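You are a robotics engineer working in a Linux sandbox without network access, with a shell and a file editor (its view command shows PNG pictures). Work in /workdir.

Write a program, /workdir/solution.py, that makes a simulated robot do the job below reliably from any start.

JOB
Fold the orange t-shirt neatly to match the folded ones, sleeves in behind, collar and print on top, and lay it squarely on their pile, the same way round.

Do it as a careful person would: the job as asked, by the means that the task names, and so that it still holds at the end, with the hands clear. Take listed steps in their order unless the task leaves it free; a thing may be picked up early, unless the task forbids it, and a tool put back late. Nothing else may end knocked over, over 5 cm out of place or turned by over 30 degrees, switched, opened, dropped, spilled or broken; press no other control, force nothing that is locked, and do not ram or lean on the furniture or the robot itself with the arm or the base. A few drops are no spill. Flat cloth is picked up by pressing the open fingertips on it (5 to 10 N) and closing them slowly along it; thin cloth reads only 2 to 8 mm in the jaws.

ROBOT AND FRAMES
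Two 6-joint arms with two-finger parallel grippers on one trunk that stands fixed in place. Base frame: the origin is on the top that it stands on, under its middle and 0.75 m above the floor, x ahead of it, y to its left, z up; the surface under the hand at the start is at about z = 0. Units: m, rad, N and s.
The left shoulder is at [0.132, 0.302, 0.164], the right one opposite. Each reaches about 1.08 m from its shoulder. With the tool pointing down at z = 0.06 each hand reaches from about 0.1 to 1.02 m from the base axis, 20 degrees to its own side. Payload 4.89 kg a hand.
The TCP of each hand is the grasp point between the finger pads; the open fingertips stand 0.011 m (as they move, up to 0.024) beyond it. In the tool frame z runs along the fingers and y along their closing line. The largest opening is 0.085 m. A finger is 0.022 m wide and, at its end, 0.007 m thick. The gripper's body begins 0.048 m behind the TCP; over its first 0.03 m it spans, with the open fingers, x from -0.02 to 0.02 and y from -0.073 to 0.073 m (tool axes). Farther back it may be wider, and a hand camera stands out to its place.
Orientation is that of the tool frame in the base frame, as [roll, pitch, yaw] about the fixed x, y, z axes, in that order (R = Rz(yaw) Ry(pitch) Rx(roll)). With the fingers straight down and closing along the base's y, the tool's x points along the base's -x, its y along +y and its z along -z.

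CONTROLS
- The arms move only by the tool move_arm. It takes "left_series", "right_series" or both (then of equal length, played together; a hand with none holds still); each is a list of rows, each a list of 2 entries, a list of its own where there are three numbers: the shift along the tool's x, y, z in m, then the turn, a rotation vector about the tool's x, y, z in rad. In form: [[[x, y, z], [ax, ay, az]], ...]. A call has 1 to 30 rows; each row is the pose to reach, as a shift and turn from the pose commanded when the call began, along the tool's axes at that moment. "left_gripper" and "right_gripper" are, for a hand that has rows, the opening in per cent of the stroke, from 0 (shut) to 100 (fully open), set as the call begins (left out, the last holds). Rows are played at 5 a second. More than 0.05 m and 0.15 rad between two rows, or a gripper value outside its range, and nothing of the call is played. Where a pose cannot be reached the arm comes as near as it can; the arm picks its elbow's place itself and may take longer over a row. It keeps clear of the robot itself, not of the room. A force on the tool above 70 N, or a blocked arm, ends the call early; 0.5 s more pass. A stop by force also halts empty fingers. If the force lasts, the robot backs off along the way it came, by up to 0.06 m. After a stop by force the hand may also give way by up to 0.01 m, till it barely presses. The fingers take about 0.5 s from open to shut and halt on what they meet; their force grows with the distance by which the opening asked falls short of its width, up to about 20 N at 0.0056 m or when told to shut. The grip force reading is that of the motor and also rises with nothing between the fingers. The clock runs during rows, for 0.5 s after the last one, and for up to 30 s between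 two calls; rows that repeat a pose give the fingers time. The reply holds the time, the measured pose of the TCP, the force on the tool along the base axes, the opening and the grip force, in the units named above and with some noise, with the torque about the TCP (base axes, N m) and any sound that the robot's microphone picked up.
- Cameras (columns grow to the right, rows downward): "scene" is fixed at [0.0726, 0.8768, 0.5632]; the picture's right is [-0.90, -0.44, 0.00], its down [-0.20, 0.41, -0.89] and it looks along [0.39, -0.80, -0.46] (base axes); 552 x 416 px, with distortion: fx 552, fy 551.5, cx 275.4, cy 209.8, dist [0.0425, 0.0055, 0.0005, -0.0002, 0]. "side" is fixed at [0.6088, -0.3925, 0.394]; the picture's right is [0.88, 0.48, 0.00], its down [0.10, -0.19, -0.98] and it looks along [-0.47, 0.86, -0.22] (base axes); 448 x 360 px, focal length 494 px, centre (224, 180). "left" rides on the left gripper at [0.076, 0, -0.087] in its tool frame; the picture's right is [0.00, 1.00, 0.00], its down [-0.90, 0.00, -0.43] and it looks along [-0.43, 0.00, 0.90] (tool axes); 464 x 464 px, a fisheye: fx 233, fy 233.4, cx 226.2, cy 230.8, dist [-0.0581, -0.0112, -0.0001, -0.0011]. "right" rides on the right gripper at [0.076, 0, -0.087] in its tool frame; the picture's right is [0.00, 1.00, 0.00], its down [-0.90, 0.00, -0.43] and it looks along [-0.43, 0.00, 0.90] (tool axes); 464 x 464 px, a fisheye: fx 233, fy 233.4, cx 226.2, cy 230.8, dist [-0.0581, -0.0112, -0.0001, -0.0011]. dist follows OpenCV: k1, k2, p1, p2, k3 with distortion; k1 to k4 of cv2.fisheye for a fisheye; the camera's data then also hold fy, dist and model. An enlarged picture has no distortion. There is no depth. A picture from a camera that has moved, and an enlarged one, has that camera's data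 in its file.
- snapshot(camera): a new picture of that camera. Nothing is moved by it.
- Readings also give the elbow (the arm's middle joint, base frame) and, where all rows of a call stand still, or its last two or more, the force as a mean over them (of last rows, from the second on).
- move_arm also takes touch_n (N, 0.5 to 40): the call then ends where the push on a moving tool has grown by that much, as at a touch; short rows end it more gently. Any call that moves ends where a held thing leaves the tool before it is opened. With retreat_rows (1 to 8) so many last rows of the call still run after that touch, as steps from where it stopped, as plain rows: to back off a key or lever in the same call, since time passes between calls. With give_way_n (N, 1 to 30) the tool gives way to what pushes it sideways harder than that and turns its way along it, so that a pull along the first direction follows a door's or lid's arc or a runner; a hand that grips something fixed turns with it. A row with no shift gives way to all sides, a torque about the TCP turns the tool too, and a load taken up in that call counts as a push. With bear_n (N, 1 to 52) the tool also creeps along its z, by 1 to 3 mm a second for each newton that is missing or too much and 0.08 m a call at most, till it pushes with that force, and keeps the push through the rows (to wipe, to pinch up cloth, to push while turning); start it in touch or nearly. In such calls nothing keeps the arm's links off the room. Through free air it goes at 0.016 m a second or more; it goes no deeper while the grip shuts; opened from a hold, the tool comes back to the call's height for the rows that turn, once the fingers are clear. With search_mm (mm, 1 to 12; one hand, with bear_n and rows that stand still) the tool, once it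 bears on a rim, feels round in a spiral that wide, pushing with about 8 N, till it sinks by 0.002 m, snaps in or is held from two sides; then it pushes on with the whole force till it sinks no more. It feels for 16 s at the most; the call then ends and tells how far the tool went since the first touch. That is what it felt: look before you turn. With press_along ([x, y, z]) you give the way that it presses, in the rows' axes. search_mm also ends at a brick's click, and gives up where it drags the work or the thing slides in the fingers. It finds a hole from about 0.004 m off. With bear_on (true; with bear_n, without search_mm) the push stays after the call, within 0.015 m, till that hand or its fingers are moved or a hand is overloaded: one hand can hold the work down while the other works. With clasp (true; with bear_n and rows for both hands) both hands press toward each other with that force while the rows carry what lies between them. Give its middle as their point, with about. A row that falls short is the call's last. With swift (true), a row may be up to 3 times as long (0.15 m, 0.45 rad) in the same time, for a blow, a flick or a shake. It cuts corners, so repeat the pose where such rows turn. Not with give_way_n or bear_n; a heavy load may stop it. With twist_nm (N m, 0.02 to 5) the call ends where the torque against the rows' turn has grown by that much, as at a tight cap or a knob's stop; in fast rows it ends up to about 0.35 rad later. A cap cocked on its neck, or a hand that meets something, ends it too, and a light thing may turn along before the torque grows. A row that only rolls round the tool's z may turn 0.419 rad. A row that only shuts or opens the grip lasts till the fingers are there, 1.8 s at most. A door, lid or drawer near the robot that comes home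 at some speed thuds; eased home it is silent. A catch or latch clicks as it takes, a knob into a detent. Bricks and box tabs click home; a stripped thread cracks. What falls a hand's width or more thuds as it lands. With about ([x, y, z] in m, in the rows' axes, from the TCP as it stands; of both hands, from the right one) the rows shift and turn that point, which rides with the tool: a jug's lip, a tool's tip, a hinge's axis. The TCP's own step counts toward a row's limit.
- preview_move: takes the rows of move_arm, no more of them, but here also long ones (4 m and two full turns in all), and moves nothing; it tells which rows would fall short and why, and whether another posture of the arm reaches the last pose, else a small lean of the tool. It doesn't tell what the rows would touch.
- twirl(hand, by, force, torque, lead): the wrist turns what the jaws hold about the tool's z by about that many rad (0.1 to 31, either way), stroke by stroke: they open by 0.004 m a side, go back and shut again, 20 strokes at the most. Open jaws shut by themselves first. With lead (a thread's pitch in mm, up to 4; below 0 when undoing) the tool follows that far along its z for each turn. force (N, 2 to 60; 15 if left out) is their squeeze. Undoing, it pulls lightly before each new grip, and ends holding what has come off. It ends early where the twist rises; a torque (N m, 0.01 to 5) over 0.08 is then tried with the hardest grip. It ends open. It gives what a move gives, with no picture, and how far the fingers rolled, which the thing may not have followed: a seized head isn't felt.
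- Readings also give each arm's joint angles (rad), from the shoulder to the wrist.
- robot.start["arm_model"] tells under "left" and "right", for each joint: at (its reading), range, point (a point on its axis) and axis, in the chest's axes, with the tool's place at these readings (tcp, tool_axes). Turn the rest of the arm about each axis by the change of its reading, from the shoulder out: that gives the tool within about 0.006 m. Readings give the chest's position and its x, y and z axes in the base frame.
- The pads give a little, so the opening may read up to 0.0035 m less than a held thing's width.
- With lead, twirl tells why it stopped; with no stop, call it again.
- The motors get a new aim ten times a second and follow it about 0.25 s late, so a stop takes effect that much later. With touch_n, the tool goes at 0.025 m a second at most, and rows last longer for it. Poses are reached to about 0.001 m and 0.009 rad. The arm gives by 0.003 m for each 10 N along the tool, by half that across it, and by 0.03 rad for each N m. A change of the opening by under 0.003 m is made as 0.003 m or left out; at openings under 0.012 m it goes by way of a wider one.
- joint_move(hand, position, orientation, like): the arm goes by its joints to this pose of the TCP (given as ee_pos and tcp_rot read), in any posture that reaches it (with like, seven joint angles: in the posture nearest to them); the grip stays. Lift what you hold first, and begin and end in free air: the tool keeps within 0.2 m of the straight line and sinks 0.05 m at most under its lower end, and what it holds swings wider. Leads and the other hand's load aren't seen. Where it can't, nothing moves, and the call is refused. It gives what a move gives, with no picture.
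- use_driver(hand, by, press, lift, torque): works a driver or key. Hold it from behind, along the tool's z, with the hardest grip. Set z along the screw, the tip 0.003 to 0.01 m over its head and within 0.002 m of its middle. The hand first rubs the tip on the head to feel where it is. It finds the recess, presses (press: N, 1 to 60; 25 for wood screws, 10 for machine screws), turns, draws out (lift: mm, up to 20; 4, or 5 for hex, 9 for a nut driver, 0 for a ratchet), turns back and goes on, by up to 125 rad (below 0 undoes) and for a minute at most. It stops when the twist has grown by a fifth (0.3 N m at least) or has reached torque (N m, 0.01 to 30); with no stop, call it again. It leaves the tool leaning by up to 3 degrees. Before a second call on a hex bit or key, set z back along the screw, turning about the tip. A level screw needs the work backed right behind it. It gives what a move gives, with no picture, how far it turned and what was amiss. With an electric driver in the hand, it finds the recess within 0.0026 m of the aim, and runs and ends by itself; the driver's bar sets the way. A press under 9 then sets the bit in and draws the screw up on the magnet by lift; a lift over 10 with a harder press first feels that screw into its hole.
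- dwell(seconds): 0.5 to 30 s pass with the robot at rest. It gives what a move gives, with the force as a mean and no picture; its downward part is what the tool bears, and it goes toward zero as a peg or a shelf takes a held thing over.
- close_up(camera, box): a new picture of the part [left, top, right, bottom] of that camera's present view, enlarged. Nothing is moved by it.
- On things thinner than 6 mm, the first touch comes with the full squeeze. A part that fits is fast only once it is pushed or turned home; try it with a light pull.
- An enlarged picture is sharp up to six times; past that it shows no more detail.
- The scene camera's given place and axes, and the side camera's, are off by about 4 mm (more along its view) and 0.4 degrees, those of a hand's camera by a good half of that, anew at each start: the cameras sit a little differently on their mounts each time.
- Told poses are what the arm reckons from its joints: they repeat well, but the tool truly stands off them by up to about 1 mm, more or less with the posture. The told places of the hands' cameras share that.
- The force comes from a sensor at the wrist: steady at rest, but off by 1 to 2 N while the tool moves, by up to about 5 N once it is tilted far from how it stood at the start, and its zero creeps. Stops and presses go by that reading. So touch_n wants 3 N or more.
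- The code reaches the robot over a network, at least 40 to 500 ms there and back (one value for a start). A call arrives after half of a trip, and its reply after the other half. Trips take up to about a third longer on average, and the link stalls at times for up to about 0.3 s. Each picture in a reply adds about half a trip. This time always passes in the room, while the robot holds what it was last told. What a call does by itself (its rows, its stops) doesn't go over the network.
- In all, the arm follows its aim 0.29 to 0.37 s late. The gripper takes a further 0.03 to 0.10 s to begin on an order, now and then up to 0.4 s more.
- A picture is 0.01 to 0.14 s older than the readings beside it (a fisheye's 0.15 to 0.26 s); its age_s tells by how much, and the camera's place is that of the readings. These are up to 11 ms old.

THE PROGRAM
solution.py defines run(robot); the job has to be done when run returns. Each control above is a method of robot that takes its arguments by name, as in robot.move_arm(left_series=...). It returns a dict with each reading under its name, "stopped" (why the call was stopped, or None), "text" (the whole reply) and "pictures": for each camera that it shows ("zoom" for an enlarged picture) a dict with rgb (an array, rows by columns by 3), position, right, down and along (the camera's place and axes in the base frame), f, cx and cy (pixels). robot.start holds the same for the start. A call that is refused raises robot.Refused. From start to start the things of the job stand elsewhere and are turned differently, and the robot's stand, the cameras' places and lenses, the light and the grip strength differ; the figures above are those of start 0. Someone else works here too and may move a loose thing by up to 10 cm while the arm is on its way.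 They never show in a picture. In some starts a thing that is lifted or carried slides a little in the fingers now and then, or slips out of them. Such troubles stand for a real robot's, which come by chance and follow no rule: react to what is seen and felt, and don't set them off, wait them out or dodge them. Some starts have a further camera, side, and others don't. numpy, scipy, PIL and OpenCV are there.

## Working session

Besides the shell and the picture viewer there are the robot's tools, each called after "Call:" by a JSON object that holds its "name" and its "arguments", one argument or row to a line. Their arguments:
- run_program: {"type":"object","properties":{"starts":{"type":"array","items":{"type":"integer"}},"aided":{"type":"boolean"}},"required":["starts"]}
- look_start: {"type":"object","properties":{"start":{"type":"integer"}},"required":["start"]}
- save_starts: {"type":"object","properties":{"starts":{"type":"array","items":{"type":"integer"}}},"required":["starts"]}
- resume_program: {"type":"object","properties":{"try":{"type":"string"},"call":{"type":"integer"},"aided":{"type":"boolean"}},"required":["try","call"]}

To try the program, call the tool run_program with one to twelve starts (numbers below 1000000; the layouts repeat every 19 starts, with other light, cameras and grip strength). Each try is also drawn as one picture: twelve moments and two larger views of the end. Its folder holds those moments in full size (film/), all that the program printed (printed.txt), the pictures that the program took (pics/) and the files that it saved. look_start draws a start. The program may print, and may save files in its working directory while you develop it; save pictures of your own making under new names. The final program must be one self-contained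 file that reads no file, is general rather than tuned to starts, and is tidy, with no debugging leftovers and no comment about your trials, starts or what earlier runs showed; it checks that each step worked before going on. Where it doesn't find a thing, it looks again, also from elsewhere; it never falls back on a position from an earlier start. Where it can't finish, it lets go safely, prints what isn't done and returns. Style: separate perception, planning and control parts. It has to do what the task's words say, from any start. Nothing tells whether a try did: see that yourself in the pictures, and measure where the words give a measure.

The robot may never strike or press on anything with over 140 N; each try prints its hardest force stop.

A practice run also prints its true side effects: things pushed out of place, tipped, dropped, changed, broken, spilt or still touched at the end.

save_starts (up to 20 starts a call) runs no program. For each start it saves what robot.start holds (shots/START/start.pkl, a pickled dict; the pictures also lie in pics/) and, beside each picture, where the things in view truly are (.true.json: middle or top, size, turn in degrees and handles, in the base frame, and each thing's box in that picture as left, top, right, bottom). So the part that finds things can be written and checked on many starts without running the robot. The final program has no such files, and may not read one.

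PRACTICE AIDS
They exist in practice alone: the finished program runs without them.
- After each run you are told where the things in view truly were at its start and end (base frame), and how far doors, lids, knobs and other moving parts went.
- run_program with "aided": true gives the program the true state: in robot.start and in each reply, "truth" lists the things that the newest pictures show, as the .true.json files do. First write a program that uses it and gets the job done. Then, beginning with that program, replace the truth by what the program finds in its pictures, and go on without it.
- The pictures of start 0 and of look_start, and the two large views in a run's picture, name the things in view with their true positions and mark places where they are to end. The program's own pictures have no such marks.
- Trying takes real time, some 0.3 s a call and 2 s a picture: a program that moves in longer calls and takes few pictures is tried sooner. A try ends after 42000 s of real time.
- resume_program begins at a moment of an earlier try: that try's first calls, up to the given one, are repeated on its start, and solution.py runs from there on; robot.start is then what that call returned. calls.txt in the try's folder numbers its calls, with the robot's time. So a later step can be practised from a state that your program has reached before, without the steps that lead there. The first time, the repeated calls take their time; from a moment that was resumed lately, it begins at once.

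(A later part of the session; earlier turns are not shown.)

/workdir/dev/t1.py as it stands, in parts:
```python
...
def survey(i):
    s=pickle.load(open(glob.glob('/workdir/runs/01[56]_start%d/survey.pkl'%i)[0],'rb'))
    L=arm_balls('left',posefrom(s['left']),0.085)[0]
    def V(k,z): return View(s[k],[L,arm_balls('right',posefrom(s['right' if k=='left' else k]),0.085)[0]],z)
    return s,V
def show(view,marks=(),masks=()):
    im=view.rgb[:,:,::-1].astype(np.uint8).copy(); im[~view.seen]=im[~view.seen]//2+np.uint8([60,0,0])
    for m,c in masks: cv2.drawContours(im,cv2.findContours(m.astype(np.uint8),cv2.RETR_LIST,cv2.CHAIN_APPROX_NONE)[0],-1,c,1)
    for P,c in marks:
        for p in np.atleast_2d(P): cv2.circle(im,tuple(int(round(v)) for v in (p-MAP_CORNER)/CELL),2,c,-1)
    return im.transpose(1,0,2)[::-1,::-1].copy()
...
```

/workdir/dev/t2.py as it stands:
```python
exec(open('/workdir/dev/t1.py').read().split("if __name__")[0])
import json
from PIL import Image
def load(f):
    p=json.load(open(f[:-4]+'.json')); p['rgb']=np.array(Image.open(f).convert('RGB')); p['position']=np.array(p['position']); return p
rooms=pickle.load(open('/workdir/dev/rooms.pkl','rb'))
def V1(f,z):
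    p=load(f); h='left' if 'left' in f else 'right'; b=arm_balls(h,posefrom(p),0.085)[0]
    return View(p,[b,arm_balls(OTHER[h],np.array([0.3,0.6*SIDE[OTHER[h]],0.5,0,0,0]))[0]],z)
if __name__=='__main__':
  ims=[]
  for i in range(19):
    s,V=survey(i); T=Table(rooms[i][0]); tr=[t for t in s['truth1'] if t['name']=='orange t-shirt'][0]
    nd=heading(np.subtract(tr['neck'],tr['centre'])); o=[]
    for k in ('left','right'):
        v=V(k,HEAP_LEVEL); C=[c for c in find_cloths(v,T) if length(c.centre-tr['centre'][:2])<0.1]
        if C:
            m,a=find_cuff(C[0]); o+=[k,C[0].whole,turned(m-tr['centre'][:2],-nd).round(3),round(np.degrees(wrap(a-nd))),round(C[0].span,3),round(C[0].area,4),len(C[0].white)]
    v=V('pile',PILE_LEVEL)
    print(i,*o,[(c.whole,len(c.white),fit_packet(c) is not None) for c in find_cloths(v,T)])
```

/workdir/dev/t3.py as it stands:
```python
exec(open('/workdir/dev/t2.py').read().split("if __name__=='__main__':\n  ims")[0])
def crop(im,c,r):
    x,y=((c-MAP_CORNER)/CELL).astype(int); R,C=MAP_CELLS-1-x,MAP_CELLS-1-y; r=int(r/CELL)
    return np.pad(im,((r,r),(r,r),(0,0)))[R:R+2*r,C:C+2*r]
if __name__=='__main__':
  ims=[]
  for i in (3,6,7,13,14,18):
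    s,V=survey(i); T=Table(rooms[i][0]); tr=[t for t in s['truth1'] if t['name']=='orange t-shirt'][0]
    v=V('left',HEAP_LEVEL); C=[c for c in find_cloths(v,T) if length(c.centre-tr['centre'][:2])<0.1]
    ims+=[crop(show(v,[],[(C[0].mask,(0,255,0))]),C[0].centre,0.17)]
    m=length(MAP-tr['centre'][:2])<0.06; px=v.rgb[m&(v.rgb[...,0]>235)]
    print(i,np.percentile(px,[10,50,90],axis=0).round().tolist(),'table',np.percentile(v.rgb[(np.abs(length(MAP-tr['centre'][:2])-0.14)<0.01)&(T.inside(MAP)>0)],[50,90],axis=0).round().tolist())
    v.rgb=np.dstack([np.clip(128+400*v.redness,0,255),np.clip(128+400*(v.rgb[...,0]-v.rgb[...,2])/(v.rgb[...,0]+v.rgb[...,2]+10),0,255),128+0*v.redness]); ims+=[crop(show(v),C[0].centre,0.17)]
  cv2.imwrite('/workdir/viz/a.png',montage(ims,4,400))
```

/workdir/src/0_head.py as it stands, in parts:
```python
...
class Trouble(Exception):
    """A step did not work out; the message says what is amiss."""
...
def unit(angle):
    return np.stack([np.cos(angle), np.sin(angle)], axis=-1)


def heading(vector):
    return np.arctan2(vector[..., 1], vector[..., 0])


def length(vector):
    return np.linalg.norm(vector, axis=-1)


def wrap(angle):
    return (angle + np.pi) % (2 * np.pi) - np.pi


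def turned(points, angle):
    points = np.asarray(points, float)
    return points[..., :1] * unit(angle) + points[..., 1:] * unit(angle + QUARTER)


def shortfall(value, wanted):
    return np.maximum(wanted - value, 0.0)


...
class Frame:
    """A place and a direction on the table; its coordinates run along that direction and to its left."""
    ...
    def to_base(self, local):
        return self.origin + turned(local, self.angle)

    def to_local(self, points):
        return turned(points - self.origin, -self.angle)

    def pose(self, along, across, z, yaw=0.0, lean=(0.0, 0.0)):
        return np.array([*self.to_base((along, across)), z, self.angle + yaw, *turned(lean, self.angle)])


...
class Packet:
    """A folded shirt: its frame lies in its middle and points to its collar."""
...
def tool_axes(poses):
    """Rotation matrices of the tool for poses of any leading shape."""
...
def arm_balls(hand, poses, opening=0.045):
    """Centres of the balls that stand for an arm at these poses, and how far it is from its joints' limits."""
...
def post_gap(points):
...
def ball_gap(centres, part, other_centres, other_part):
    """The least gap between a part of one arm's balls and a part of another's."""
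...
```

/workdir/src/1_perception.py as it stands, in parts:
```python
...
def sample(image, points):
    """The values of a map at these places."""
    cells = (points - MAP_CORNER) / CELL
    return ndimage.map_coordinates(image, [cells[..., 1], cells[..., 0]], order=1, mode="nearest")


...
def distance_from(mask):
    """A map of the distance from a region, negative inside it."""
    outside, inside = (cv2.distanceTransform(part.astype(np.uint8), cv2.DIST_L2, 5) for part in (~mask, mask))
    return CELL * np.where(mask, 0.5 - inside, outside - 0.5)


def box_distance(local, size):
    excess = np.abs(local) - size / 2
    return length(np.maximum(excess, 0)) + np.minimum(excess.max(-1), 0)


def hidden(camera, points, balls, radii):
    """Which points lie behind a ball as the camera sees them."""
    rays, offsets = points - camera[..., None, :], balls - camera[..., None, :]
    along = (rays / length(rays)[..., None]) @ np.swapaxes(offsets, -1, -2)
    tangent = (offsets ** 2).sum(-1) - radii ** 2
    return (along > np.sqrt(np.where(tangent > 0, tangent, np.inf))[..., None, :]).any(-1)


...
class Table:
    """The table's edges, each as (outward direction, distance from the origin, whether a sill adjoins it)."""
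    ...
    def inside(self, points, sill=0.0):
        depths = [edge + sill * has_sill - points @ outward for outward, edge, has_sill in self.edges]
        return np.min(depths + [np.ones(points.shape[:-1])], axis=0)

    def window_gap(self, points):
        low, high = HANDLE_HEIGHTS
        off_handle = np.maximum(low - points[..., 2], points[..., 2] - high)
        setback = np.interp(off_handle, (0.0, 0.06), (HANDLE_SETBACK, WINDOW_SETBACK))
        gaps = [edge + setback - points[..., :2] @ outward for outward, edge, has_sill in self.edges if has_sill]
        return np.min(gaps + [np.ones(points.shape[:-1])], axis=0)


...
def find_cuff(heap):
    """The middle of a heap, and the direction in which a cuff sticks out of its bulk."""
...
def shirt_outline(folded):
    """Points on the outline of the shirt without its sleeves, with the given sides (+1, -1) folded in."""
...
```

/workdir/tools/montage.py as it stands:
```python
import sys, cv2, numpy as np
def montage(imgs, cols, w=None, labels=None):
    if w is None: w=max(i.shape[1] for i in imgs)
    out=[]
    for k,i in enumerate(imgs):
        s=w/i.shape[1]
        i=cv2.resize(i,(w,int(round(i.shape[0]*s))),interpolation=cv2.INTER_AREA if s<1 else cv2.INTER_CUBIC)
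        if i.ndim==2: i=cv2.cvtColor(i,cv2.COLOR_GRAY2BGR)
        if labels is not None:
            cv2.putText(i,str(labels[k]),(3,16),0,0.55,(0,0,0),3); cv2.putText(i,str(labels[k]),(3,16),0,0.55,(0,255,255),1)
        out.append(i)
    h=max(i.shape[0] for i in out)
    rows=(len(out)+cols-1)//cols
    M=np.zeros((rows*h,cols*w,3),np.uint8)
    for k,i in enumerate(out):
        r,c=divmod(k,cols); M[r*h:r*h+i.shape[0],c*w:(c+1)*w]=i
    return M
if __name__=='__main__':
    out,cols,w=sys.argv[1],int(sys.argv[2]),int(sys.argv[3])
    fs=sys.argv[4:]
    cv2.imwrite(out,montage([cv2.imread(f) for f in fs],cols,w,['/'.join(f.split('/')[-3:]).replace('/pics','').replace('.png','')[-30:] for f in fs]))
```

View /workdir/viz/a.png

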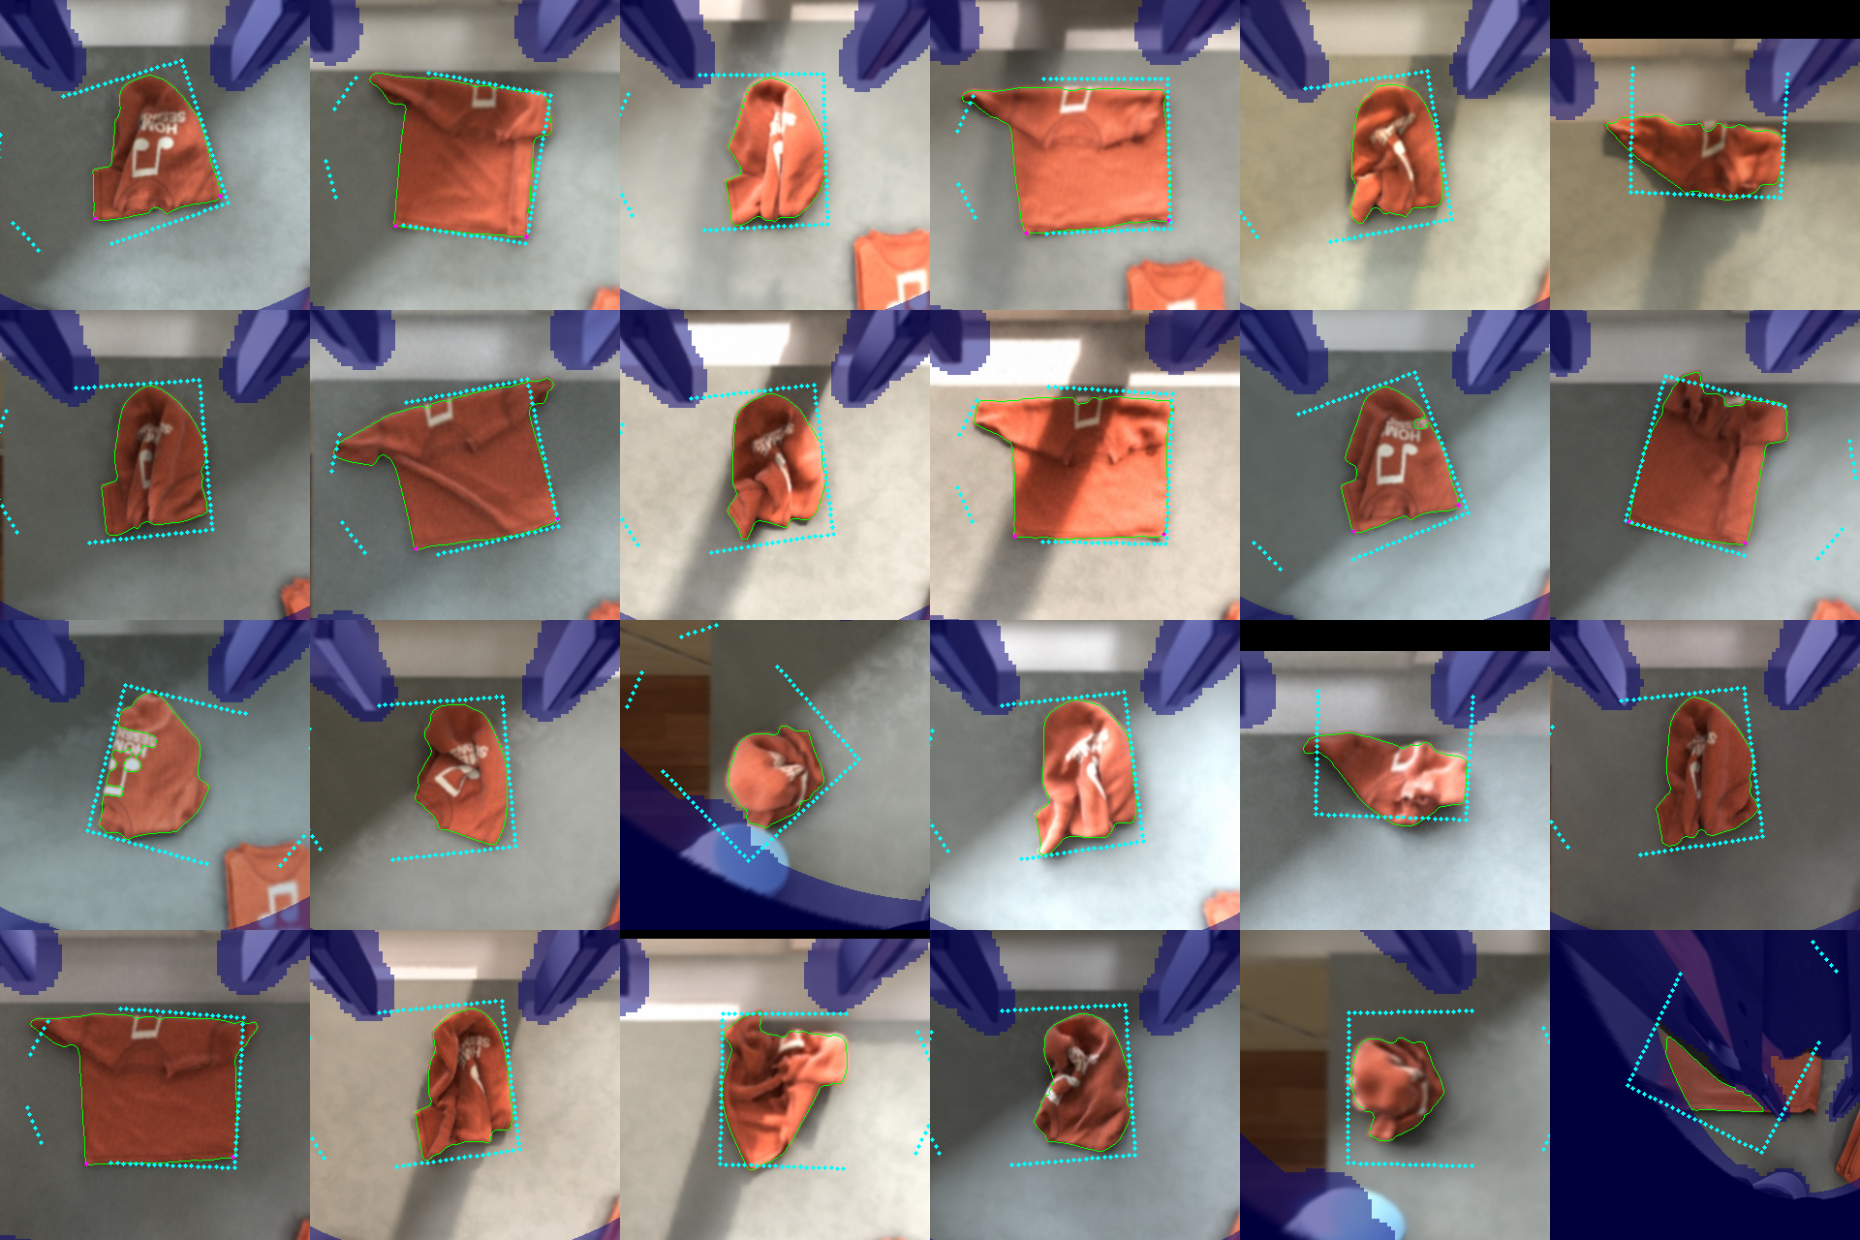

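```bash
cd /workdir; python - <<'E'
import pickle
s=pickle.load(open('shots/0/start.pkl','rb'))
for h in('left','right'):
    m=s['arm_model'][h]
    print({k:(v if k!='joints' else [(j['range']) for j in v]) for k,v in m.items()} if isinstance(m,dict) else m)
E
cat > src/2_planning.py <<'E'
# ======================================================================================================
# Planning
# ======================================================================================================

LEAST_GAP, WANTED_GAP = 0.006, 0.04
ROW_SHIFT, ROW_TURN = 0.046, 0.145
TRAVEL_HEIGHT, STANDBY_HEIGHT, PINCH_HEIGHT = 0.16, 0.42, 0.026
LEANS = 0.1 * np.array([pair for pair in itertools.product(range(-5, 6), repeat=2) if np.hypot(*pair) < 5.2])
TRAILER = 0.135


@dataclass
class Room:
    """The table, the pile and a map of the distance from other things."""

    table: Table
    pile: Packet
    clutter: np.ndarray

    def free(self, points):
        """How far these places on the table are from the robot's feet and from other things."""
        post = [post_gap(np.insert(points, 2, z, axis=-1)) for z in (0.0, 0.095)]
        feet = [length(points - SHOULDER[hand][:2]) - BALL_RADII[0] for hand in HANDS]
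        return np.min(post + feet + [sample(self.clutter, points)], axis=0)

    def off_pile(self, points):
        return box_distance(self.pile.frame.to_local(points), self.pile.size)


@dataclass
class Move:
    """What is to be done with the cloth. Each option has one track of poses for every place to be pinched."""

    options: list
    opening: float


@dataclass
class Carry:
    """A move given to the hands. Their paths run from above the cloth onto it, and end with two poses off it."""

    paths: dict
    standby: dict
    cost: float
    gap: float


def grid(along, across):
    return np.array(list(itertools.product(along, across)), float)


def search(cost, guesses, spread, rounds=7, count=150):
    """The cheapest of many candidates that are scattered ever more closely round the best ones so far."""
    random, best = np.random.default_rng(0), np.asarray(guesses, float)
    for scale in np.geomspace(1.0, 0.12, rounds):
        parents = best[random.integers(len(best), size=count)]
        candidates = np.concatenate([best, parents + scale * np.asarray(spread) * random.normal(size=parents.shape)])
        costs = cost(candidates)
        best = candidates[np.argsort(costs)[:8]]
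    return best[0], costs.min()


def subdivide(knots, rows=1):
    """Poses between these knots, at most so many rows of a call apart."""
    knots = np.asarray(knots, float)
    steps = np.diff(knots, axis=0)
    sizes = np.maximum(length(steps[..., :3]) / ROW_SHIFT, (np.abs(steps[..., 3]) + length(steps[..., 4:])) / ROW_TURN)
    counts = np.ceil(sizes.reshape(len(steps), -1).max(-1) / rows + 1e-9).astype(int)
    return np.concatenate([knots[:1]] + [np.linspace(a, b, n + 1)[1:] for a, b, n in zip(knots, knots[1:], counts)])


def lifted(pose, height):
    return np.array([*pose[:2], max(pose[2], height), *pose[3:]])


def swing_to(hand, place):
    return heading(place - SHOULDER[hand][:2])


# ---------------------------------------- Room for the arms -------------------------------------------

def crowding(gap):
    return 300 * shortfall(gap, WANTED_GAP) ** 2 + 1e4 * shortfall(gap, WANTED_GAP / 2) ** 2


def arm_gap(hand, poses, table):
    """An arm's balls, and its least gap to the post, the window, its own links and its joints' limits."""
    balls, slack = arm_balls(hand, poses)
    arm = balls[..., ARM_BALLS, :]
    around = (np.minimum(post_gap(arm), table.window_gap(arm)) - BALL_RADII[ARM_BALLS]).min(-1)
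    return balls, np.min([slack, around, ball_gap(balls, WRIST_BALLS, balls, NEAR_BALLS) - 0.018], axis=0)


def arms_apart(balls, other_balls):
    return ball_gap(balls, slice(None), other_balls, slice(None))


def both_gaps(poses, table):
    """The gaps of each arm and between them, for poses whose last axis but one runs over the hands."""
    (left, left_gap), (right, right_gap) = (arm_gap(hand, poses[..., i, :], table) for i, hand in enumerate(HANDS))
    return np.array([left_gap, right_gap, arms_apart(left, right)])


def plan_transit(start, goal, table):
    """Paths for both empty hands that stay above the cloth and clear of everything."""
    start, goal = (np.array([poses[hand] for hand in HANDS]) for poses in (start, {**start, **goal}))
    first, last = (np.array([lifted(pose, TRAVEL_HEIGHT) for pose in poses]) for poses in (start, goal))
    straight = np.linspace(first, last, 4)

    def cost(detours):
        knots = straight + np.pad(detours, ((0, 0), (1, 1), (0, 0), (0, 0)))
        poses = np.concatenate([np.linspace(knots[:, i], knots[:, i + 1], 6, axis=1)[:, 1:] for i in range(3)], axis=1)
        steps = np.diff(knots, axis=1)
        way = (length(steps[..., :3]) + 0.25 * length(steps[..., 3:])).sum((1, 2))
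        awkward = 100 * shortfall(knots[..., 2], TRAVEL_HEIGHT) + 10 * shortfall(0.6, length(knots[..., 4:]))
        return crowding(both_gaps(poses, table)).sum((0, 2)) + 0.5 * way + awkward[:, 1:3].sum((1, 2))

    detour = np.zeros((2, 2, 6))
    wanted = min(both_gaps(np.array([start, goal]), table).min(), WANTED_GAP) - 0.012
    for spread in (0.0, 0.5, 1.0, 1.5):
        if spread:
            detour = search(cost, [detour], spread * np.array([0.08, 0.08, 0.08, 0.3, 0.15, 0.15]), count=60)[0]
        knots = [start, first, *(straight[1:3] + detour), last, goal] if spread else [start, first, last, goal]
        rows = subdivide([knots[0]] + [b for a, b in zip(knots, knots[1:]) if b is goal or np.abs(b - a).max() > 0])
        gap = both_gaps(rows, table).min()
        if gap > wanted:
            break
    if gap < min(wanted, LEAST_GAP):
        raise Trouble("there is no free way for the arms")
    return dict(zip(HANDS, rows.swapaxes(0, 1)))


def camera_of(poses):
    axes = tool_axes(poses)
    return poses[..., :3] + axes @ CAMERA_PLACE, axes


def plan_standby(hand, pose, other_poses, table, watched=None):
    """A pose for the idle hand, out of the other's way and out of its sight of the watched points."""
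    other_balls = arm_balls(OTHER[hand], other_poses)[0]

    def cost(poses):
        balls, gap = arm_gap(hand, poses, table)
        apart = arms_apart(balls[:, None], other_balls).min(-1) - 0.03
        beside = length(poses[:, None, :2] - other_poses[:, :2]).min(-1)
        total = crowding(gap - 0.01) + crowding(apart) + 10 * shortfall(beside, 0.28) ** 2
        if watched is not None:
            total += 10 * hidden(camera_of(other_poses)[0], watched, balls, BALL_RADII + 0.01).mean(-1)
        astray = shortfall(table.inside(poses[:, :2]), -0.15) + shortfall(poses[:, 0], 0.1)
        return total + 5 * astray + 0.2 * length(poses[:, :2] - pose[:2]) + 0.05 * np.abs(poses[:, 3] - pose[3])

    places = [pose[:2]] + [SHOULDER[hand][:2] + 0.4 * unit(angle) for angle in np.linspace(-1.2, 1.2, 7)]
    guesses = [(*place, STANDBY_HEIGHT, pose[3], 0, 0) for place in places]
    return search(cost, guesses, (0.08, 0.08, 0, 0.6, 0, 0), rounds=4, count=60)[0]


def plan_view(places, poses, table, tried=()):
    """The hand that sees all these places best, and poses for it and the other. Tried poses are avoided."""
    points, middle = np.insert(places, 2, 0.0, axis=-1), (places.min(0) + places.max(0)) / 2

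    def cost(hand, views):
        (camera, axes), (balls, gap) = camera_of(views), arm_gap(hand, views, table)
        rays = (points - camera[:, None]) @ axes
        off_axis = np.arccos(rays @ CAMERA_AXIS / length(rays) / length(CAMERA_AXIS))
        cut_off = shortfall(FIELD_OF_VIEW - 0.07, off_axis) + shortfall(0.5, np.arctan2(-rays[..., 0], rays[..., 2]))
        behind = hidden(camera, points, balls[:, :WRIST_BALLS.start], BALL_RADII[:WRIST_BALLS.start] + 0.008)
        behind |= hidden(camera, points, POST_BALLS[::2, :3], POST_BALLS[::2, 3] + 0.008)
        slant = length(camera[:, :2] - middle) / camera[:, 2]
        way = length(views[:, :3] - poses[hand][:3]) + 0.25 * np.abs(views[:, 3] - poses[hand][3])
        repeated = sum(shortfall(length(views[:, :2] - pose[:2]), 0.15) for pose in tried)
        return (crowding(gap - 0.01) + 8 * cut_off.max(-1) + 6 * behind.mean(-1) + 3 * slant ** 2 + 8 * repeated
                + 3 * (camera[:, 2] - 0.4) ** 2 + 10 * shortfall(views[:, 2], 0.26) + 0.15 * way
                + 0.4 * (views[:, 4:] ** 2).sum(-1))

    choices = []
    for hand in HANDS:
        yaws = swing_to(hand, middle) + np.linspace(-2.4, 2.4, 13)
        guesses = [(*(middle + CAMERA_PLACE[0] * unit(yaw)), 0.38, yaw, 0, 0) for yaw in yaws]
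        view, total = search(lambda views: cost(hand, views), guesses, (0.06, 0.06, 0.05, 0.3, 0.15, 0.15), count=200)
        choices.append((total, hand, view))
    _, hand, view = min(choices)
    return hand, {hand: view, OTHER[hand]: plan_standby(OTHER[hand], poses[OTHER[hand]], view[None], table, points)}


class Leaning:
    """The ways in which a hand may lean along a track. At the pinch both fingertips have to touch."""

    def __init__(self, hand, track, table, pinch=None):
        self.poses = np.repeat(track[:, None], len(LEANS), axis=1)
        self.poses[..., 4:] += turned(LEANS, track[:, None, 3])
        self.balls, self.gaps = arm_gap(hand, self.poses, table)
        self.costs = crowding(self.gaps) + (LEANS ** 2).sum(-1) + 10 * shortfall(0.65, length(self.poses[..., 4:]))
        if pinch is None:
            self.costs[0, LEANS.any(-1)] = np.inf
        else:
            self.costs[pinch] += np.where(LEANS[:, 1] == 0, 3 * LEANS[:, 0] ** 2, np.inf)

    def best(self, other_balls=None):
        """The cheapest run of leans beside the other arm: its poses, balls, cost and least gap."""
        apart = np.ones_like(self.gaps) if other_balls is None else arms_apart(self.balls, other_balls[:, None])
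        costs, changes = self.costs + crowding(apart), 3 * ((LEANS[:, None] - LEANS) ** 2).sum(-1)
        totals = [costs[0]]
        for cost in costs[1:]:
            totals.append(cost + (totals[-1] + changes).min(-1))
        picks = [np.argmin(totals[-1])]
        for total in totals[-2::-1]:
            picks.insert(0, np.argmin(total + changes[picks[0]]))
        run = np.arange(len(picks)), picks
        return self.poses[run], self.balls[run], totals[-1].min(), min(self.gaps[run].min(), apart[run].min())


def lean_together(leanings):
    """A carry by one hand or by two that lean in turn to make room for each other."""
    runs = {hand: leaning.best() for hand, leaning in leanings.items()}
    if len(runs) == 2 and arms_apart(runs["left"][1], runs["right"][1]).min() < WANTED_GAP:
        for hand in HANDS * 2:
            runs[hand] = leanings[hand].best(runs[OTHER[hand]][1])
    paths, _, costs, gaps = zip(*runs.values())
    return Carry(dict(zip(runs, paths)), {}, sum(costs), min(gaps))


def with_leaving(track):
    """A track with two more poses that draw the opened fingers forward and up out of the cloth."""
    last = track[-1]
    forward = unit(heading(last - track[-2]))
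    out = last + (*(0.02 * forward), 0.04, 0, 0, 0)
    return np.vstack([track, out, lifted(out, out[2] + 0.06) * (1, 1, 1, 1, 0.5, 0.5)])


def plan_carry(move, poses, table):
    """The option, the hands and their turns with which a move has the most room."""
    carries = []
    for rank, tracks in enumerate(move.options):
        leanings = {}
        for (index, track), hand in itertools.product(enumerate(tracks), HANDS):
            track = with_leaving(np.vstack([track[0] + (0, 0, 0.09, 0, 0, 0), track]))
            roll = np.mean(swing_to(hand, track[:, :2]) - track[:, 3]) / np.pi
            turns = [(0, 0, 0, np.pi * halves, 0, 0) for halves in (np.floor(roll), np.floor(roll) + 1)]
            leanings[index, hand] = [Leaning(hand, track + turn, table, pinch=1) for turn in turns]
        for hands in itertools.permutations(HANDS, len(tracks)):
            for choice in itertools.product(*(leanings[key] for key in enumerate(hands))):
                carry = lean_together(dict(zip(hands, choice)))
                carry.cost += 0.5 * rank + sum(0.03 * abs(carry.paths[hand][0, 3] - poses[hand][3]) for hand in hands)
                carries.append(carry)
        if min(carry.cost for carry in carries) < 0.5 * (rank + 1):
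            break
    carries = [carry for carry in carries if carry.gap > LEAST_GAP]
    if not carries:
        raise Trouble("the arms have no room to handle the shirt where it lies")
    carry = min(carries, key=lambda carry: carry.cost)
    for hand in set(HANDS) - set(carry.paths):
        carry.standby[hand] = plan_standby(hand, poses[hand], carry.paths[OTHER[hand]][::2], table)
    return carry


# ---------------------------------------- What the cloth is to do -------------------------------------

def plan_lane(room):
    """Where the shirt is to be spread: a frame at its hem, pointing to its collar and on toward the pile."""
    pile = room.pile.frame
    entry = pile.to_base((0.25, 0.0))

    def cost(lanes):
        def at(along, across):
            return lanes[:, None, :2] + turned(grid(along, across), lanes[:, None, 2])

        swept = at(np.linspace(0.0, 0.46, 7), np.linspace(-0.21, 0.21, 7))
        spans = np.hstack([length(at((0.0, 0.2, 0.42), (-0.15 * SIDE[hand],)) - SHOULDER[hand][:2]) for hand in HANDS])
        margins = (room.table.inside(at((0.0, 0.4), (-HEM_HALF, HEM_HALF))),
                   room.table.inside(at((0.27, 0.38), (-SLEEVE_END, SLEEVE_END)), sill=0.06),
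                   room.free(swept) - 0.01, room.off_pile(swept) - 0.01, spans - 0.26, 0.74 - spans)
        cramped = sum(np.exp(-np.clip(margin.min(-1), -0.2, 1) / 0.02) for margin in margins)
        onward = heading(entry - at((0.215,), (0.0,))[:, 0])
        return cramped + 0.3 * (wrap(onward - lanes[:, 2]) ** 2 + wrap(pile.angle + np.pi - onward) ** 2)

    guesses = list(itertools.product(np.arange(0.1, 0.75, 0.08), np.arange(-0.5, 0.55, 0.08), np.arange(-3, 3.2, 0.3)))
    lane = search(cost, guesses, (0.04, 0.04, 0.15), rounds=8, count=300)[0]
    return Frame(lane[:2], lane[2])


def plan_draw_out(heap, lane, depth):
    """Lift the heap by its middle and drag it along the lane, with the side of its cuff to the right."""
    middle, cuff = find_cuff(heap)
    turn = wrap(lane.angle - cuff + 0.84)
    options = []
    for turn, across in itertools.product((turn, turn - np.copysign(2 * np.pi, turn)), (0.0, 0.05, -0.05)):
        yaw = lane.angle + QUARTER - turn
        way = [lane.pose(along, across, z, QUARTER) for along, z in ((0.11, 0.36), (0.1, 0.29), (0.38, 0.06))]
        options.append([subdivide([(*middle, depth, yaw, 0, 0), (*middle, 0.22, yaw, 0, 0), *way], rows=2)])
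    return Move(options, STROKE)


def pair_tracks(left, right, way, yaw):
    """Tracks for two pinches that are lifted and then carried abreast by way of (frame, along, z, half gap)."""
    start = Frame((left + right) / 2, heading(right - left) + QUARTER)
    half = length(right - left) / 2
    knots = [start.pose(0.0, 0.0, PINCH_HEIGHT) + (0, 0, 0, 0, half, 0), start.pose(0.03, 0.0, 0.115) + (0, 0, 0, 0, half, 0)]
    for frame, along, z, half in way:
        knots.append(np.array([*frame.to_base((along, 0.0)), z, knots[-1][3] + wrap(frame.angle - knots[-1][3]), half, 0]))
    x, y, z, angle, half, zero = subdivide(knots, rows=2).T
    return [np.stack([x - side * half * np.sin(angle), y + side * half * np.cos(angle), z, angle + yaw, zero, zero], axis=-1)
            for side in (1, -1)]


def plan_corner_lift(corners, cloth, lane):
    """Lift the cloth by two corners, stretch it, and drag it along the lane so that its other side is up."""
    left, right = (corner + 0.018 * unit(heading(cloth.centre - corner)) for corner in corners)
    close = length(right - left) / 2 + 0.015
    options = []
    for across in (0.0, 0.05, -0.05):
        frame = Frame(lane.to_base((0.0, across)), lane.angle)
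        way = ((0.12, 0.48, close), (0.12, 0.48, 0.21), (0.0, 0.46, 0.21), (0.02, 0.41, 0.21), (0.22, 0.2, 0.19), (0.36, 0.06, 0.15))
        options.append(pair_tracks(left, right, [(frame, *knot) for knot in way], QUARTER))
    return Move(options, 0.05)


def plan_hem_lift(hem, lane):
    """Lift the shirt by the ends of its hem till it hangs free, and lay it down along the lane."""
    frame, half = Frame(hem.mean(0), heading(hem[1] - hem[0]) + QUARTER), length(hem[1] - hem[0]) / 2
    left, right = frame.to_base(grid((0.008,), (half - 0.018, 0.018 - half)))
    way = ((0.3, 0.42), (0.38, 0.54), (0.425, 0.5), (0.408, 0.44), (0.048, 0.06), (0.008, 0.032))
    return Move([pair_tracks(left, right, [(lane, along, z, HEM_HALF - 0.018) for along, z in way], 0.0)], 0.04)


def fold_track(first, last, yaw, rise, landing, rows):
    """An arc from one place to another on which the wrist comes to lead the fingers."""
    turn = np.linspace(0, np.pi, rows + 1)[:, None]
    share = (1 - np.cos(turn)) / 2
    z = PINCH_HEIGHT + share * (landing - PINCH_HEIGHT) + rise * np.sin(turn)
    return np.hstack([first + share * (last - first), z, yaw + 0 * z, 0.47 * turn / np.pi * unit(heading(last - first))])


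def plan_side_fold(edges, frame, side, table):
    """Fold one side over its fold line by these places on its edge, given in the shirt's frame."""
    tracks = []
    for along, across in edges:
        flap = side * across - 0.011 - FOLD_LINE
        first, last = frame.to_base([(along, side * (FOLD_LINE + flap)), (along, side * (FOLD_LINE - flap))])
        yaw = frame.angle + QUARTER * (table.inside(first) < 0.015)
        tracks.append(fold_track(first, last, yaw, 0.8 * max(flap, 0.02), 0.036, 10))
    return Move([tracks], 0.035)


def plan_half_fold(shoulders, frame):
    """Bring the shoulders, given in the shirt's frame, over onto the hem."""
    tracks = []
    for along, across in shoulders:
        first, last = frame.to_base([(along - 0.008, across), (BODY_LENGTH + 0.003 - along, across)])
        tracks.append(fold_track(first, last, frame.angle + QUARTER, 0.17, 0.045, 18))
    return Move([tracks], 0.04)


def tow_course(packet, room):
    """Places and headings for a hand that draws the packet by its fold onto the pile, as one draws a trailer."""
    pile = room.pile
    first, start = packet.frame.angle + np.pi, packet.frame.to_base((0.008 - packet.size[0] / 2, 0.0))
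    last, goal = first + wrap(pile.frame.angle - packet.frame.angle), pile.frame.to_base((0.02 - pile.size[0] / 2, 0.0))
    shares, body = np.linspace(0, 1, 31), grid((-0.02, -0.11, -0.21), (-0.09, 0.09))

    def course(numbers):
        angles = np.interp(shares, np.linspace(0, 1, len(numbers) + 1), [first, *numbers[1:], last])
        rolled = np.cumsum(unit((angles[1:] + angles[:-1]) / 2), axis=0) * numbers[0] / (len(shares) - 1)
        return start + np.vstack([(0, 0), rolled]) + TRAILER * (unit(angles) - unit(first)), angles

    def faults(numbers):
        places, angles = course(numbers)
        outline, remaining = places[:, None] + turned(body, angles[:, None]), numbers[0] * (1 - shares)
        lined_up = np.interp(remaining, (0.1, 0.22, 0.36), (1.0, 0.5, 0.0))
        margins = (room.free(outline) - 0.015, room.table.inside(outline) - 0.01, room.free(places)[:, None] - 0.1,
                   room.off_pile(outline) * np.interp(remaining, (0.35, 0.45), (0.0, 1.0))[:, None])
        return np.concatenate([500 * (places[-1] - goal), 2 * np.diff(angles) / np.sqrt(numbers[0]), [numbers[0]],
                               5 * lined_up * (angles - last), *(25 * shortfall(margin, 0.0).ravel() for margin in margins)])

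    across = first + wrap(heading(pile.frame.to_base((0.3, 0.0)) - start) - first)
    guess = [length(goal - start) + 0.15, *np.interp(np.arange(1, 10), (0, 3, 6, 10), (first, across, last, last))]
    return course(optimize.least_squares(faults, guess, bounds=([0.1] + [-np.inf] * 9, np.inf), max_nfev=60).x)


def plan_tow(packet, room):
    places, angles = tow_course(packet, room)
    way = np.concatenate([[0], np.cumsum(length(np.diff(places, axis=0)))])
    steps = np.linspace(0, way[-1], round(way[-1] / 0.03) + 1)
    x, y, yaw = (np.interp(steps, way, values) for values in (*places.T, angles + QUARTER))
    z = np.interp(way[-1] - steps, (0.0, 0.04, 0.12, 0.24, 0.33), (0.085, 0.105, 0.12, 0.115, 0.075))
    return Move([[np.stack([x, y, np.minimum(z, PINCH_HEIGHT + 0.7 * steps), yaw, 0 * z, 0 * z], axis=-1)]], 0.05)


E
python dev/t1.py | cut -c1-200
```

```text
{'at': [-0.54751, -0.24906, 0.0, 1.93574, 1.68686, 1.57062, -0.54646], 'range': [[-2.96706, 2.96706], [-1.65806, 1.95477], [0.0, 0.0], [0.03491, 2.86234], [-1.15192, 4.76475], [-2.96706, 2.96706], [-3.05433, 3.05433]], 'point': [[0.06, 0.42, 0.0], [0.1318, 0.3022, 0.0], [0.1318, 0.3022, 0.0], [-0.0258, 0.3595, 0.4119], [0.3066, 0.5622, 0.3666], [0.3727, 0.4537, 0.3666], [0.4581, 0.5058, 0.2666]], 'axis': [[0.0, 0.0, -1.0], [-0.5205, 0.8538, 0.0], [0.0, 0.0, 0.0], [-0.5205, 0.8538, 0.0], [0.5205, -0.8538, 0.0], [0.8538, 0.5205, 0.0002], [-0.0002, 0.0, 1.0]], 'slides': [False, False, False, False, False, False, False], 'tcp': [0.4582, 0.5058, 0.1246], 'tool_axes': [[-1.0, -0.001, -0.0002], [-0.001, 1.0, 0.0], [0.0002, 0.0, -1.0]]}
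{'at': [0.69604, 0.1117, 0.0, 1.39557, 1.50849, 1.57027, 0.69464], 'range': [[-2.96706, 2.96706], [-1.65806, 1.95477], [0.0, 0.0], [0.03491, 2.86234], [-1.15192, 4.76475], [-2.96706, 2.96706], [-3.05433, 3.05433]], 'point': [[0.06, -0.42, 0.0], [-0.0285, -0.3141, 0.0], [-0.0285, -0.3141, 0.0], [0.0919, -0.3842, 0.4224], [0.3921, -0.1334, 0.4472], [0.3106, -0.0359, 0.4472], [0.3874, 0.0283, 0.3474]], 'axis': [[0.0, 0.0, 1.0], [-0.6412, 0.7673, 0.0], [0.0, 0.0, 0.0], [-0.6412, 0.7673, 0.0], [0.6412, -0.7673, 0.0], [-0.7673, -0.6412, -0.0012], [0.0006, 0.0011, -1.0]], 'slides': [False, False, False, False, False, False, False], 'tcp': [0.3875, 0.0285, 0.2053], 'tool_axes': [[-1.0, -0.0014, -0.0006], [-0.0014, 1.0, 0.0011], [0.0006, 0.0011, -1.0]]}
0 [(np.float64(90.0), np.float64(0.492), False), (np.float64(-0.0), np.float64(0.682), True)] [(array([ 0.108, -0.222]), np.float64(-20.4), array([0.209, 0.178]))] 1 0.2 0.6
1 [(np.float64(45.0), np.float64(0.496), False), (np.float64(135.0), np.float64(0.325), False), (np.float64(-45.0), np.float64(0.48), True)] [(array([-0.263, -0.056]), np.float64(-25.6), array([0.219,
2 [(np.float64(45.0), np.float64(0.497), False), (np.float64(135.0), np.float64(0.311), False), (np.float64(-45.0), np.float64(0.484), True)] [(array([-0.223, -0.036]), np.float64(-26.4), array([0.202
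3 [(np.float64(45.0), np.float64(0.548), False), (np.float64(135.0), np.float64(0.375), False), (np.float64(-45.0), np.float64(0.432), True)] [(array([-0.225, -0.028]), np.float64(-47.8), array([0.217
4 [(np.float64(45.0), np.float64(0.547), False), (np.float64(135.0), np.float64(0.377), False), (np.float64(-45.0), np.float64(0.434), True)] [(array([-0.242, -0.01 ]), np.float64(-50.3), array([0.219
5 [(np.float64(90.0), np.float64(0.496), False), (np.float64(-0.0), np.float64(0.678), True)] [(array([ 0.105, -0.197]), np.float64(-24.1), array([0.207, 0.176]))] 1 0.1 0.5
6 [(np.float64(45.0), np.float64(0.494), False), (np.float64(135.0), np.float64(0.317), False), (np.float64(-45.0), np.float64(0.48), True)] [(array([-0.243, -0.025]), np.float64(-42.2), array([0.216,
7 [(np.float64(45.0), np.float64(0.446), False), (np.float64(135.0), np.float64(0.376), False), (np.float64(-45.0), np.float64(0.433), True)] [(array([-0.287, -0.05 ]), np.float64(-11.7), array([0.221
8 [(np.float64(45.0), np.float64(0.497), False), (np.float64(135.0), np.float64(0.331), False), (np.float64(-45.0), np.float64(0.479), True)] [(array([-0.213, -0.092]), np.float64(-43.4), array([0.215
9 [(np.float64(45.5), np.float64(0.498), False), (np.float64(135.5), np.float64(0.315), False), (np.float64(-44.5), np.float64(0.478), True)] [(array([-0.212, -0.062]), np.float64(-25.4), array([0.211
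10 [(np.float64(45.0), np.float64(0.498), False), (np.float64(135.0), np.float64(0.316), False), (np.float64(-45.0), np.float64(0.481), True)] [(array([-0.209, -0.077]), np.float64(-31.6), array([0.21
11 [(np.float64(45.0), np.float64(0.498), False), (np.float64(135.0), np.float64(0.326), False), (np.float64(-45.0), np.float64(0.48), True)] [(array([-0.241, -0.067]), np.float64(-37.4), array([0.218
12 [(np.float64(180.0), np.float64(0.071), False), (np.float64(-0.0), np.float64(0.729), True), (np.float64(90.0), np.float64(0.651), False)] [(array([ 0.181, -0.07 ]), np.float64(1.0), array([0.208, 
13 [(np.float64(90.0), np.float64(0.499), False), (np.float64(-0.0), np.float64(0.677), True)] [(array([ 0.131, -0.207]), np.float64(-19.9), array([0.208, 0.175]))] 1 0.2 0.7
14 [(np.float64(45.0), np.float64(0.493), False), (np.float64(135.0), np.float64(0.323), False), (np.float64(-45.0), np.float64(0.477), True)] [(array([-0.237, -0.039]), np.float64(-34.0), array([0.21
15 [(np.float64(45.0), np.float64(0.544), False), (np.float64(135.0), np.float64(0.378), False), (np.float64(-45.0), np.float64(0.429), True)] [(array([-0.202, -0.053]), np.float64(-54.0), array([0.21
16 [(np.float64(90.0), np.float64(0.5), False), (np.float64(-0.0), np.float64(0.681), True)] [(array([ 0.12 , -0.188]), np.float64(14.3), array([0.21 , 0.176]))] 1 0.2 0.7
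17 [(np.float64(45.0), np.float64(0.445), False), (np.float64(135.0), np.float64(0.365), False), (np.float64(-45.0), np.float64(0.432), True)] [(array([-0.269, -0.058]), np.float64(-25.2), array([0.21
18 [(np.float64(45.0), np.float64(0.497), False), (np.float64(135.0), np.float64(0.319), False), (np.float64(-45.0), np.float64(0.479), True)] [(array([-0.213, -0.061]), np.float64(-30.1), array([0.21
```

```bash
cd /workdir; cat > dev/t5.py <<'E'
exec(open('/workdir/dev/t3.py').read().split("if __name__=='__main__':\n  ims")[0])
exec(open('/workdir/src/2_planning.py').read())
def room_of(i):
    e,o,a,sz,cl,hc=rooms[i]; return Room(Table(e),Packet(Frame(o,a),sz),distance_from(cl))
if __name__=='__main__':
  ims=[]
  for i in range(19):
    room=room_of(i); t=time.time(); lane=plan_lane(room); t1=time.time()
    pk=Packet(Frame(lane.to_base((0.105,0)),lane.angle+np.pi),np.array([0.225,0.18])); P,A=tow_course(pk,room); t2=time.time()
    s,V=survey(i); v=V('right',0); b=V('back',0); v.rgb[~v.seen]=b.rgb[~v.seen]; v.seen|=b.seen
    body=np.concatenate([np.linspace((0,y),(-0.22,y),8) for y in(-0.09,0.09)])
    sl=np.array([(t,s*0.215) for t in(0.27,0.3,0.34,0.38) for s in(-1,1)])
    ims.append(show(v,[(lane.to_base(shirt_outline(())),(255,255,0)),(lane.to_base(sl),(255,255,0)),(P,(0,0,255))]+[(p+turned(body,a),(0,255,255)) for p,a in zip(P[::5],A[::5])],[(room.table.inside(MAP)>0,(0,255,0)),(room.free(MAP)<0,(255,0,255))])[40:640,60:640])
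    print(i,lane.origin.round(3),round(np.degrees(lane.angle)),'len %.2f'%length(np.diff(P,axis=0)).sum(),'free %.3f'%room.free(P).min(),'%.1f %.1f'%(t1-t,t2-t1))
  cv2.imwrite('/workdir/viz/a.png',montage(ims,5,360))
E
python dev/t5.py
```

```text
0 [ 0.529 -0.024] 131 len 1.33 free 0.064 0.1 0.2
1 [0.457 0.133] -126 len 0.83 free 0.103 0.1 0.1
2 [0.46  0.131] -126 len 0.81 free 0.088 0.1 0.1
3 [ 0.483 -0.085] 131 len 1.46 free 0.084 0.1 0.2
4 [ 0.481 -0.088] 131 len 1.04 free 0.086 0.1 0.2
5 [ 0.524 -0.026] 130 len 1.39 free 0.063 0.1 0.2
6 [0.458 0.133] -126 len 0.90 free 0.091 0.1 0.1
7 [0.057 0.211] -76 len 0.91 free 0.027 0.1 0.1
8 [0.456 0.136] -125 len 0.95 free 0.084 0.1 0.1
9 [0.455 0.137] -125 len 0.81 free 0.093 0.1 0.1
10 [0.458 0.138] -125 len 0.87 free 0.088 0.1 0.1
11 [0.456 0.138] -125 len 0.91 free 0.090 0.1 0.1
12 [0.629 0.168] 150 len 1.14 free 0.057 0.1 0.3
13 [ 0.524 -0.016] 130 len 1.34 free 0.073 0.1 0.2
14 [0.454 0.138] -125 len 0.86 free 0.093 0.1 0.1
15 [ 0.481 -0.087] 131 len 1.08 free 0.079 0.1 0.1
16 [ 0.536 -0.02 ] 132 len 1.76 free 0.091 0.1 0.4
17 [0.436 0.147] -125 len 0.83 free 0.104 0.1 0.1
18 [0.457 0.135] -125 len 0.84 free 0.092 0.1 0.1
```

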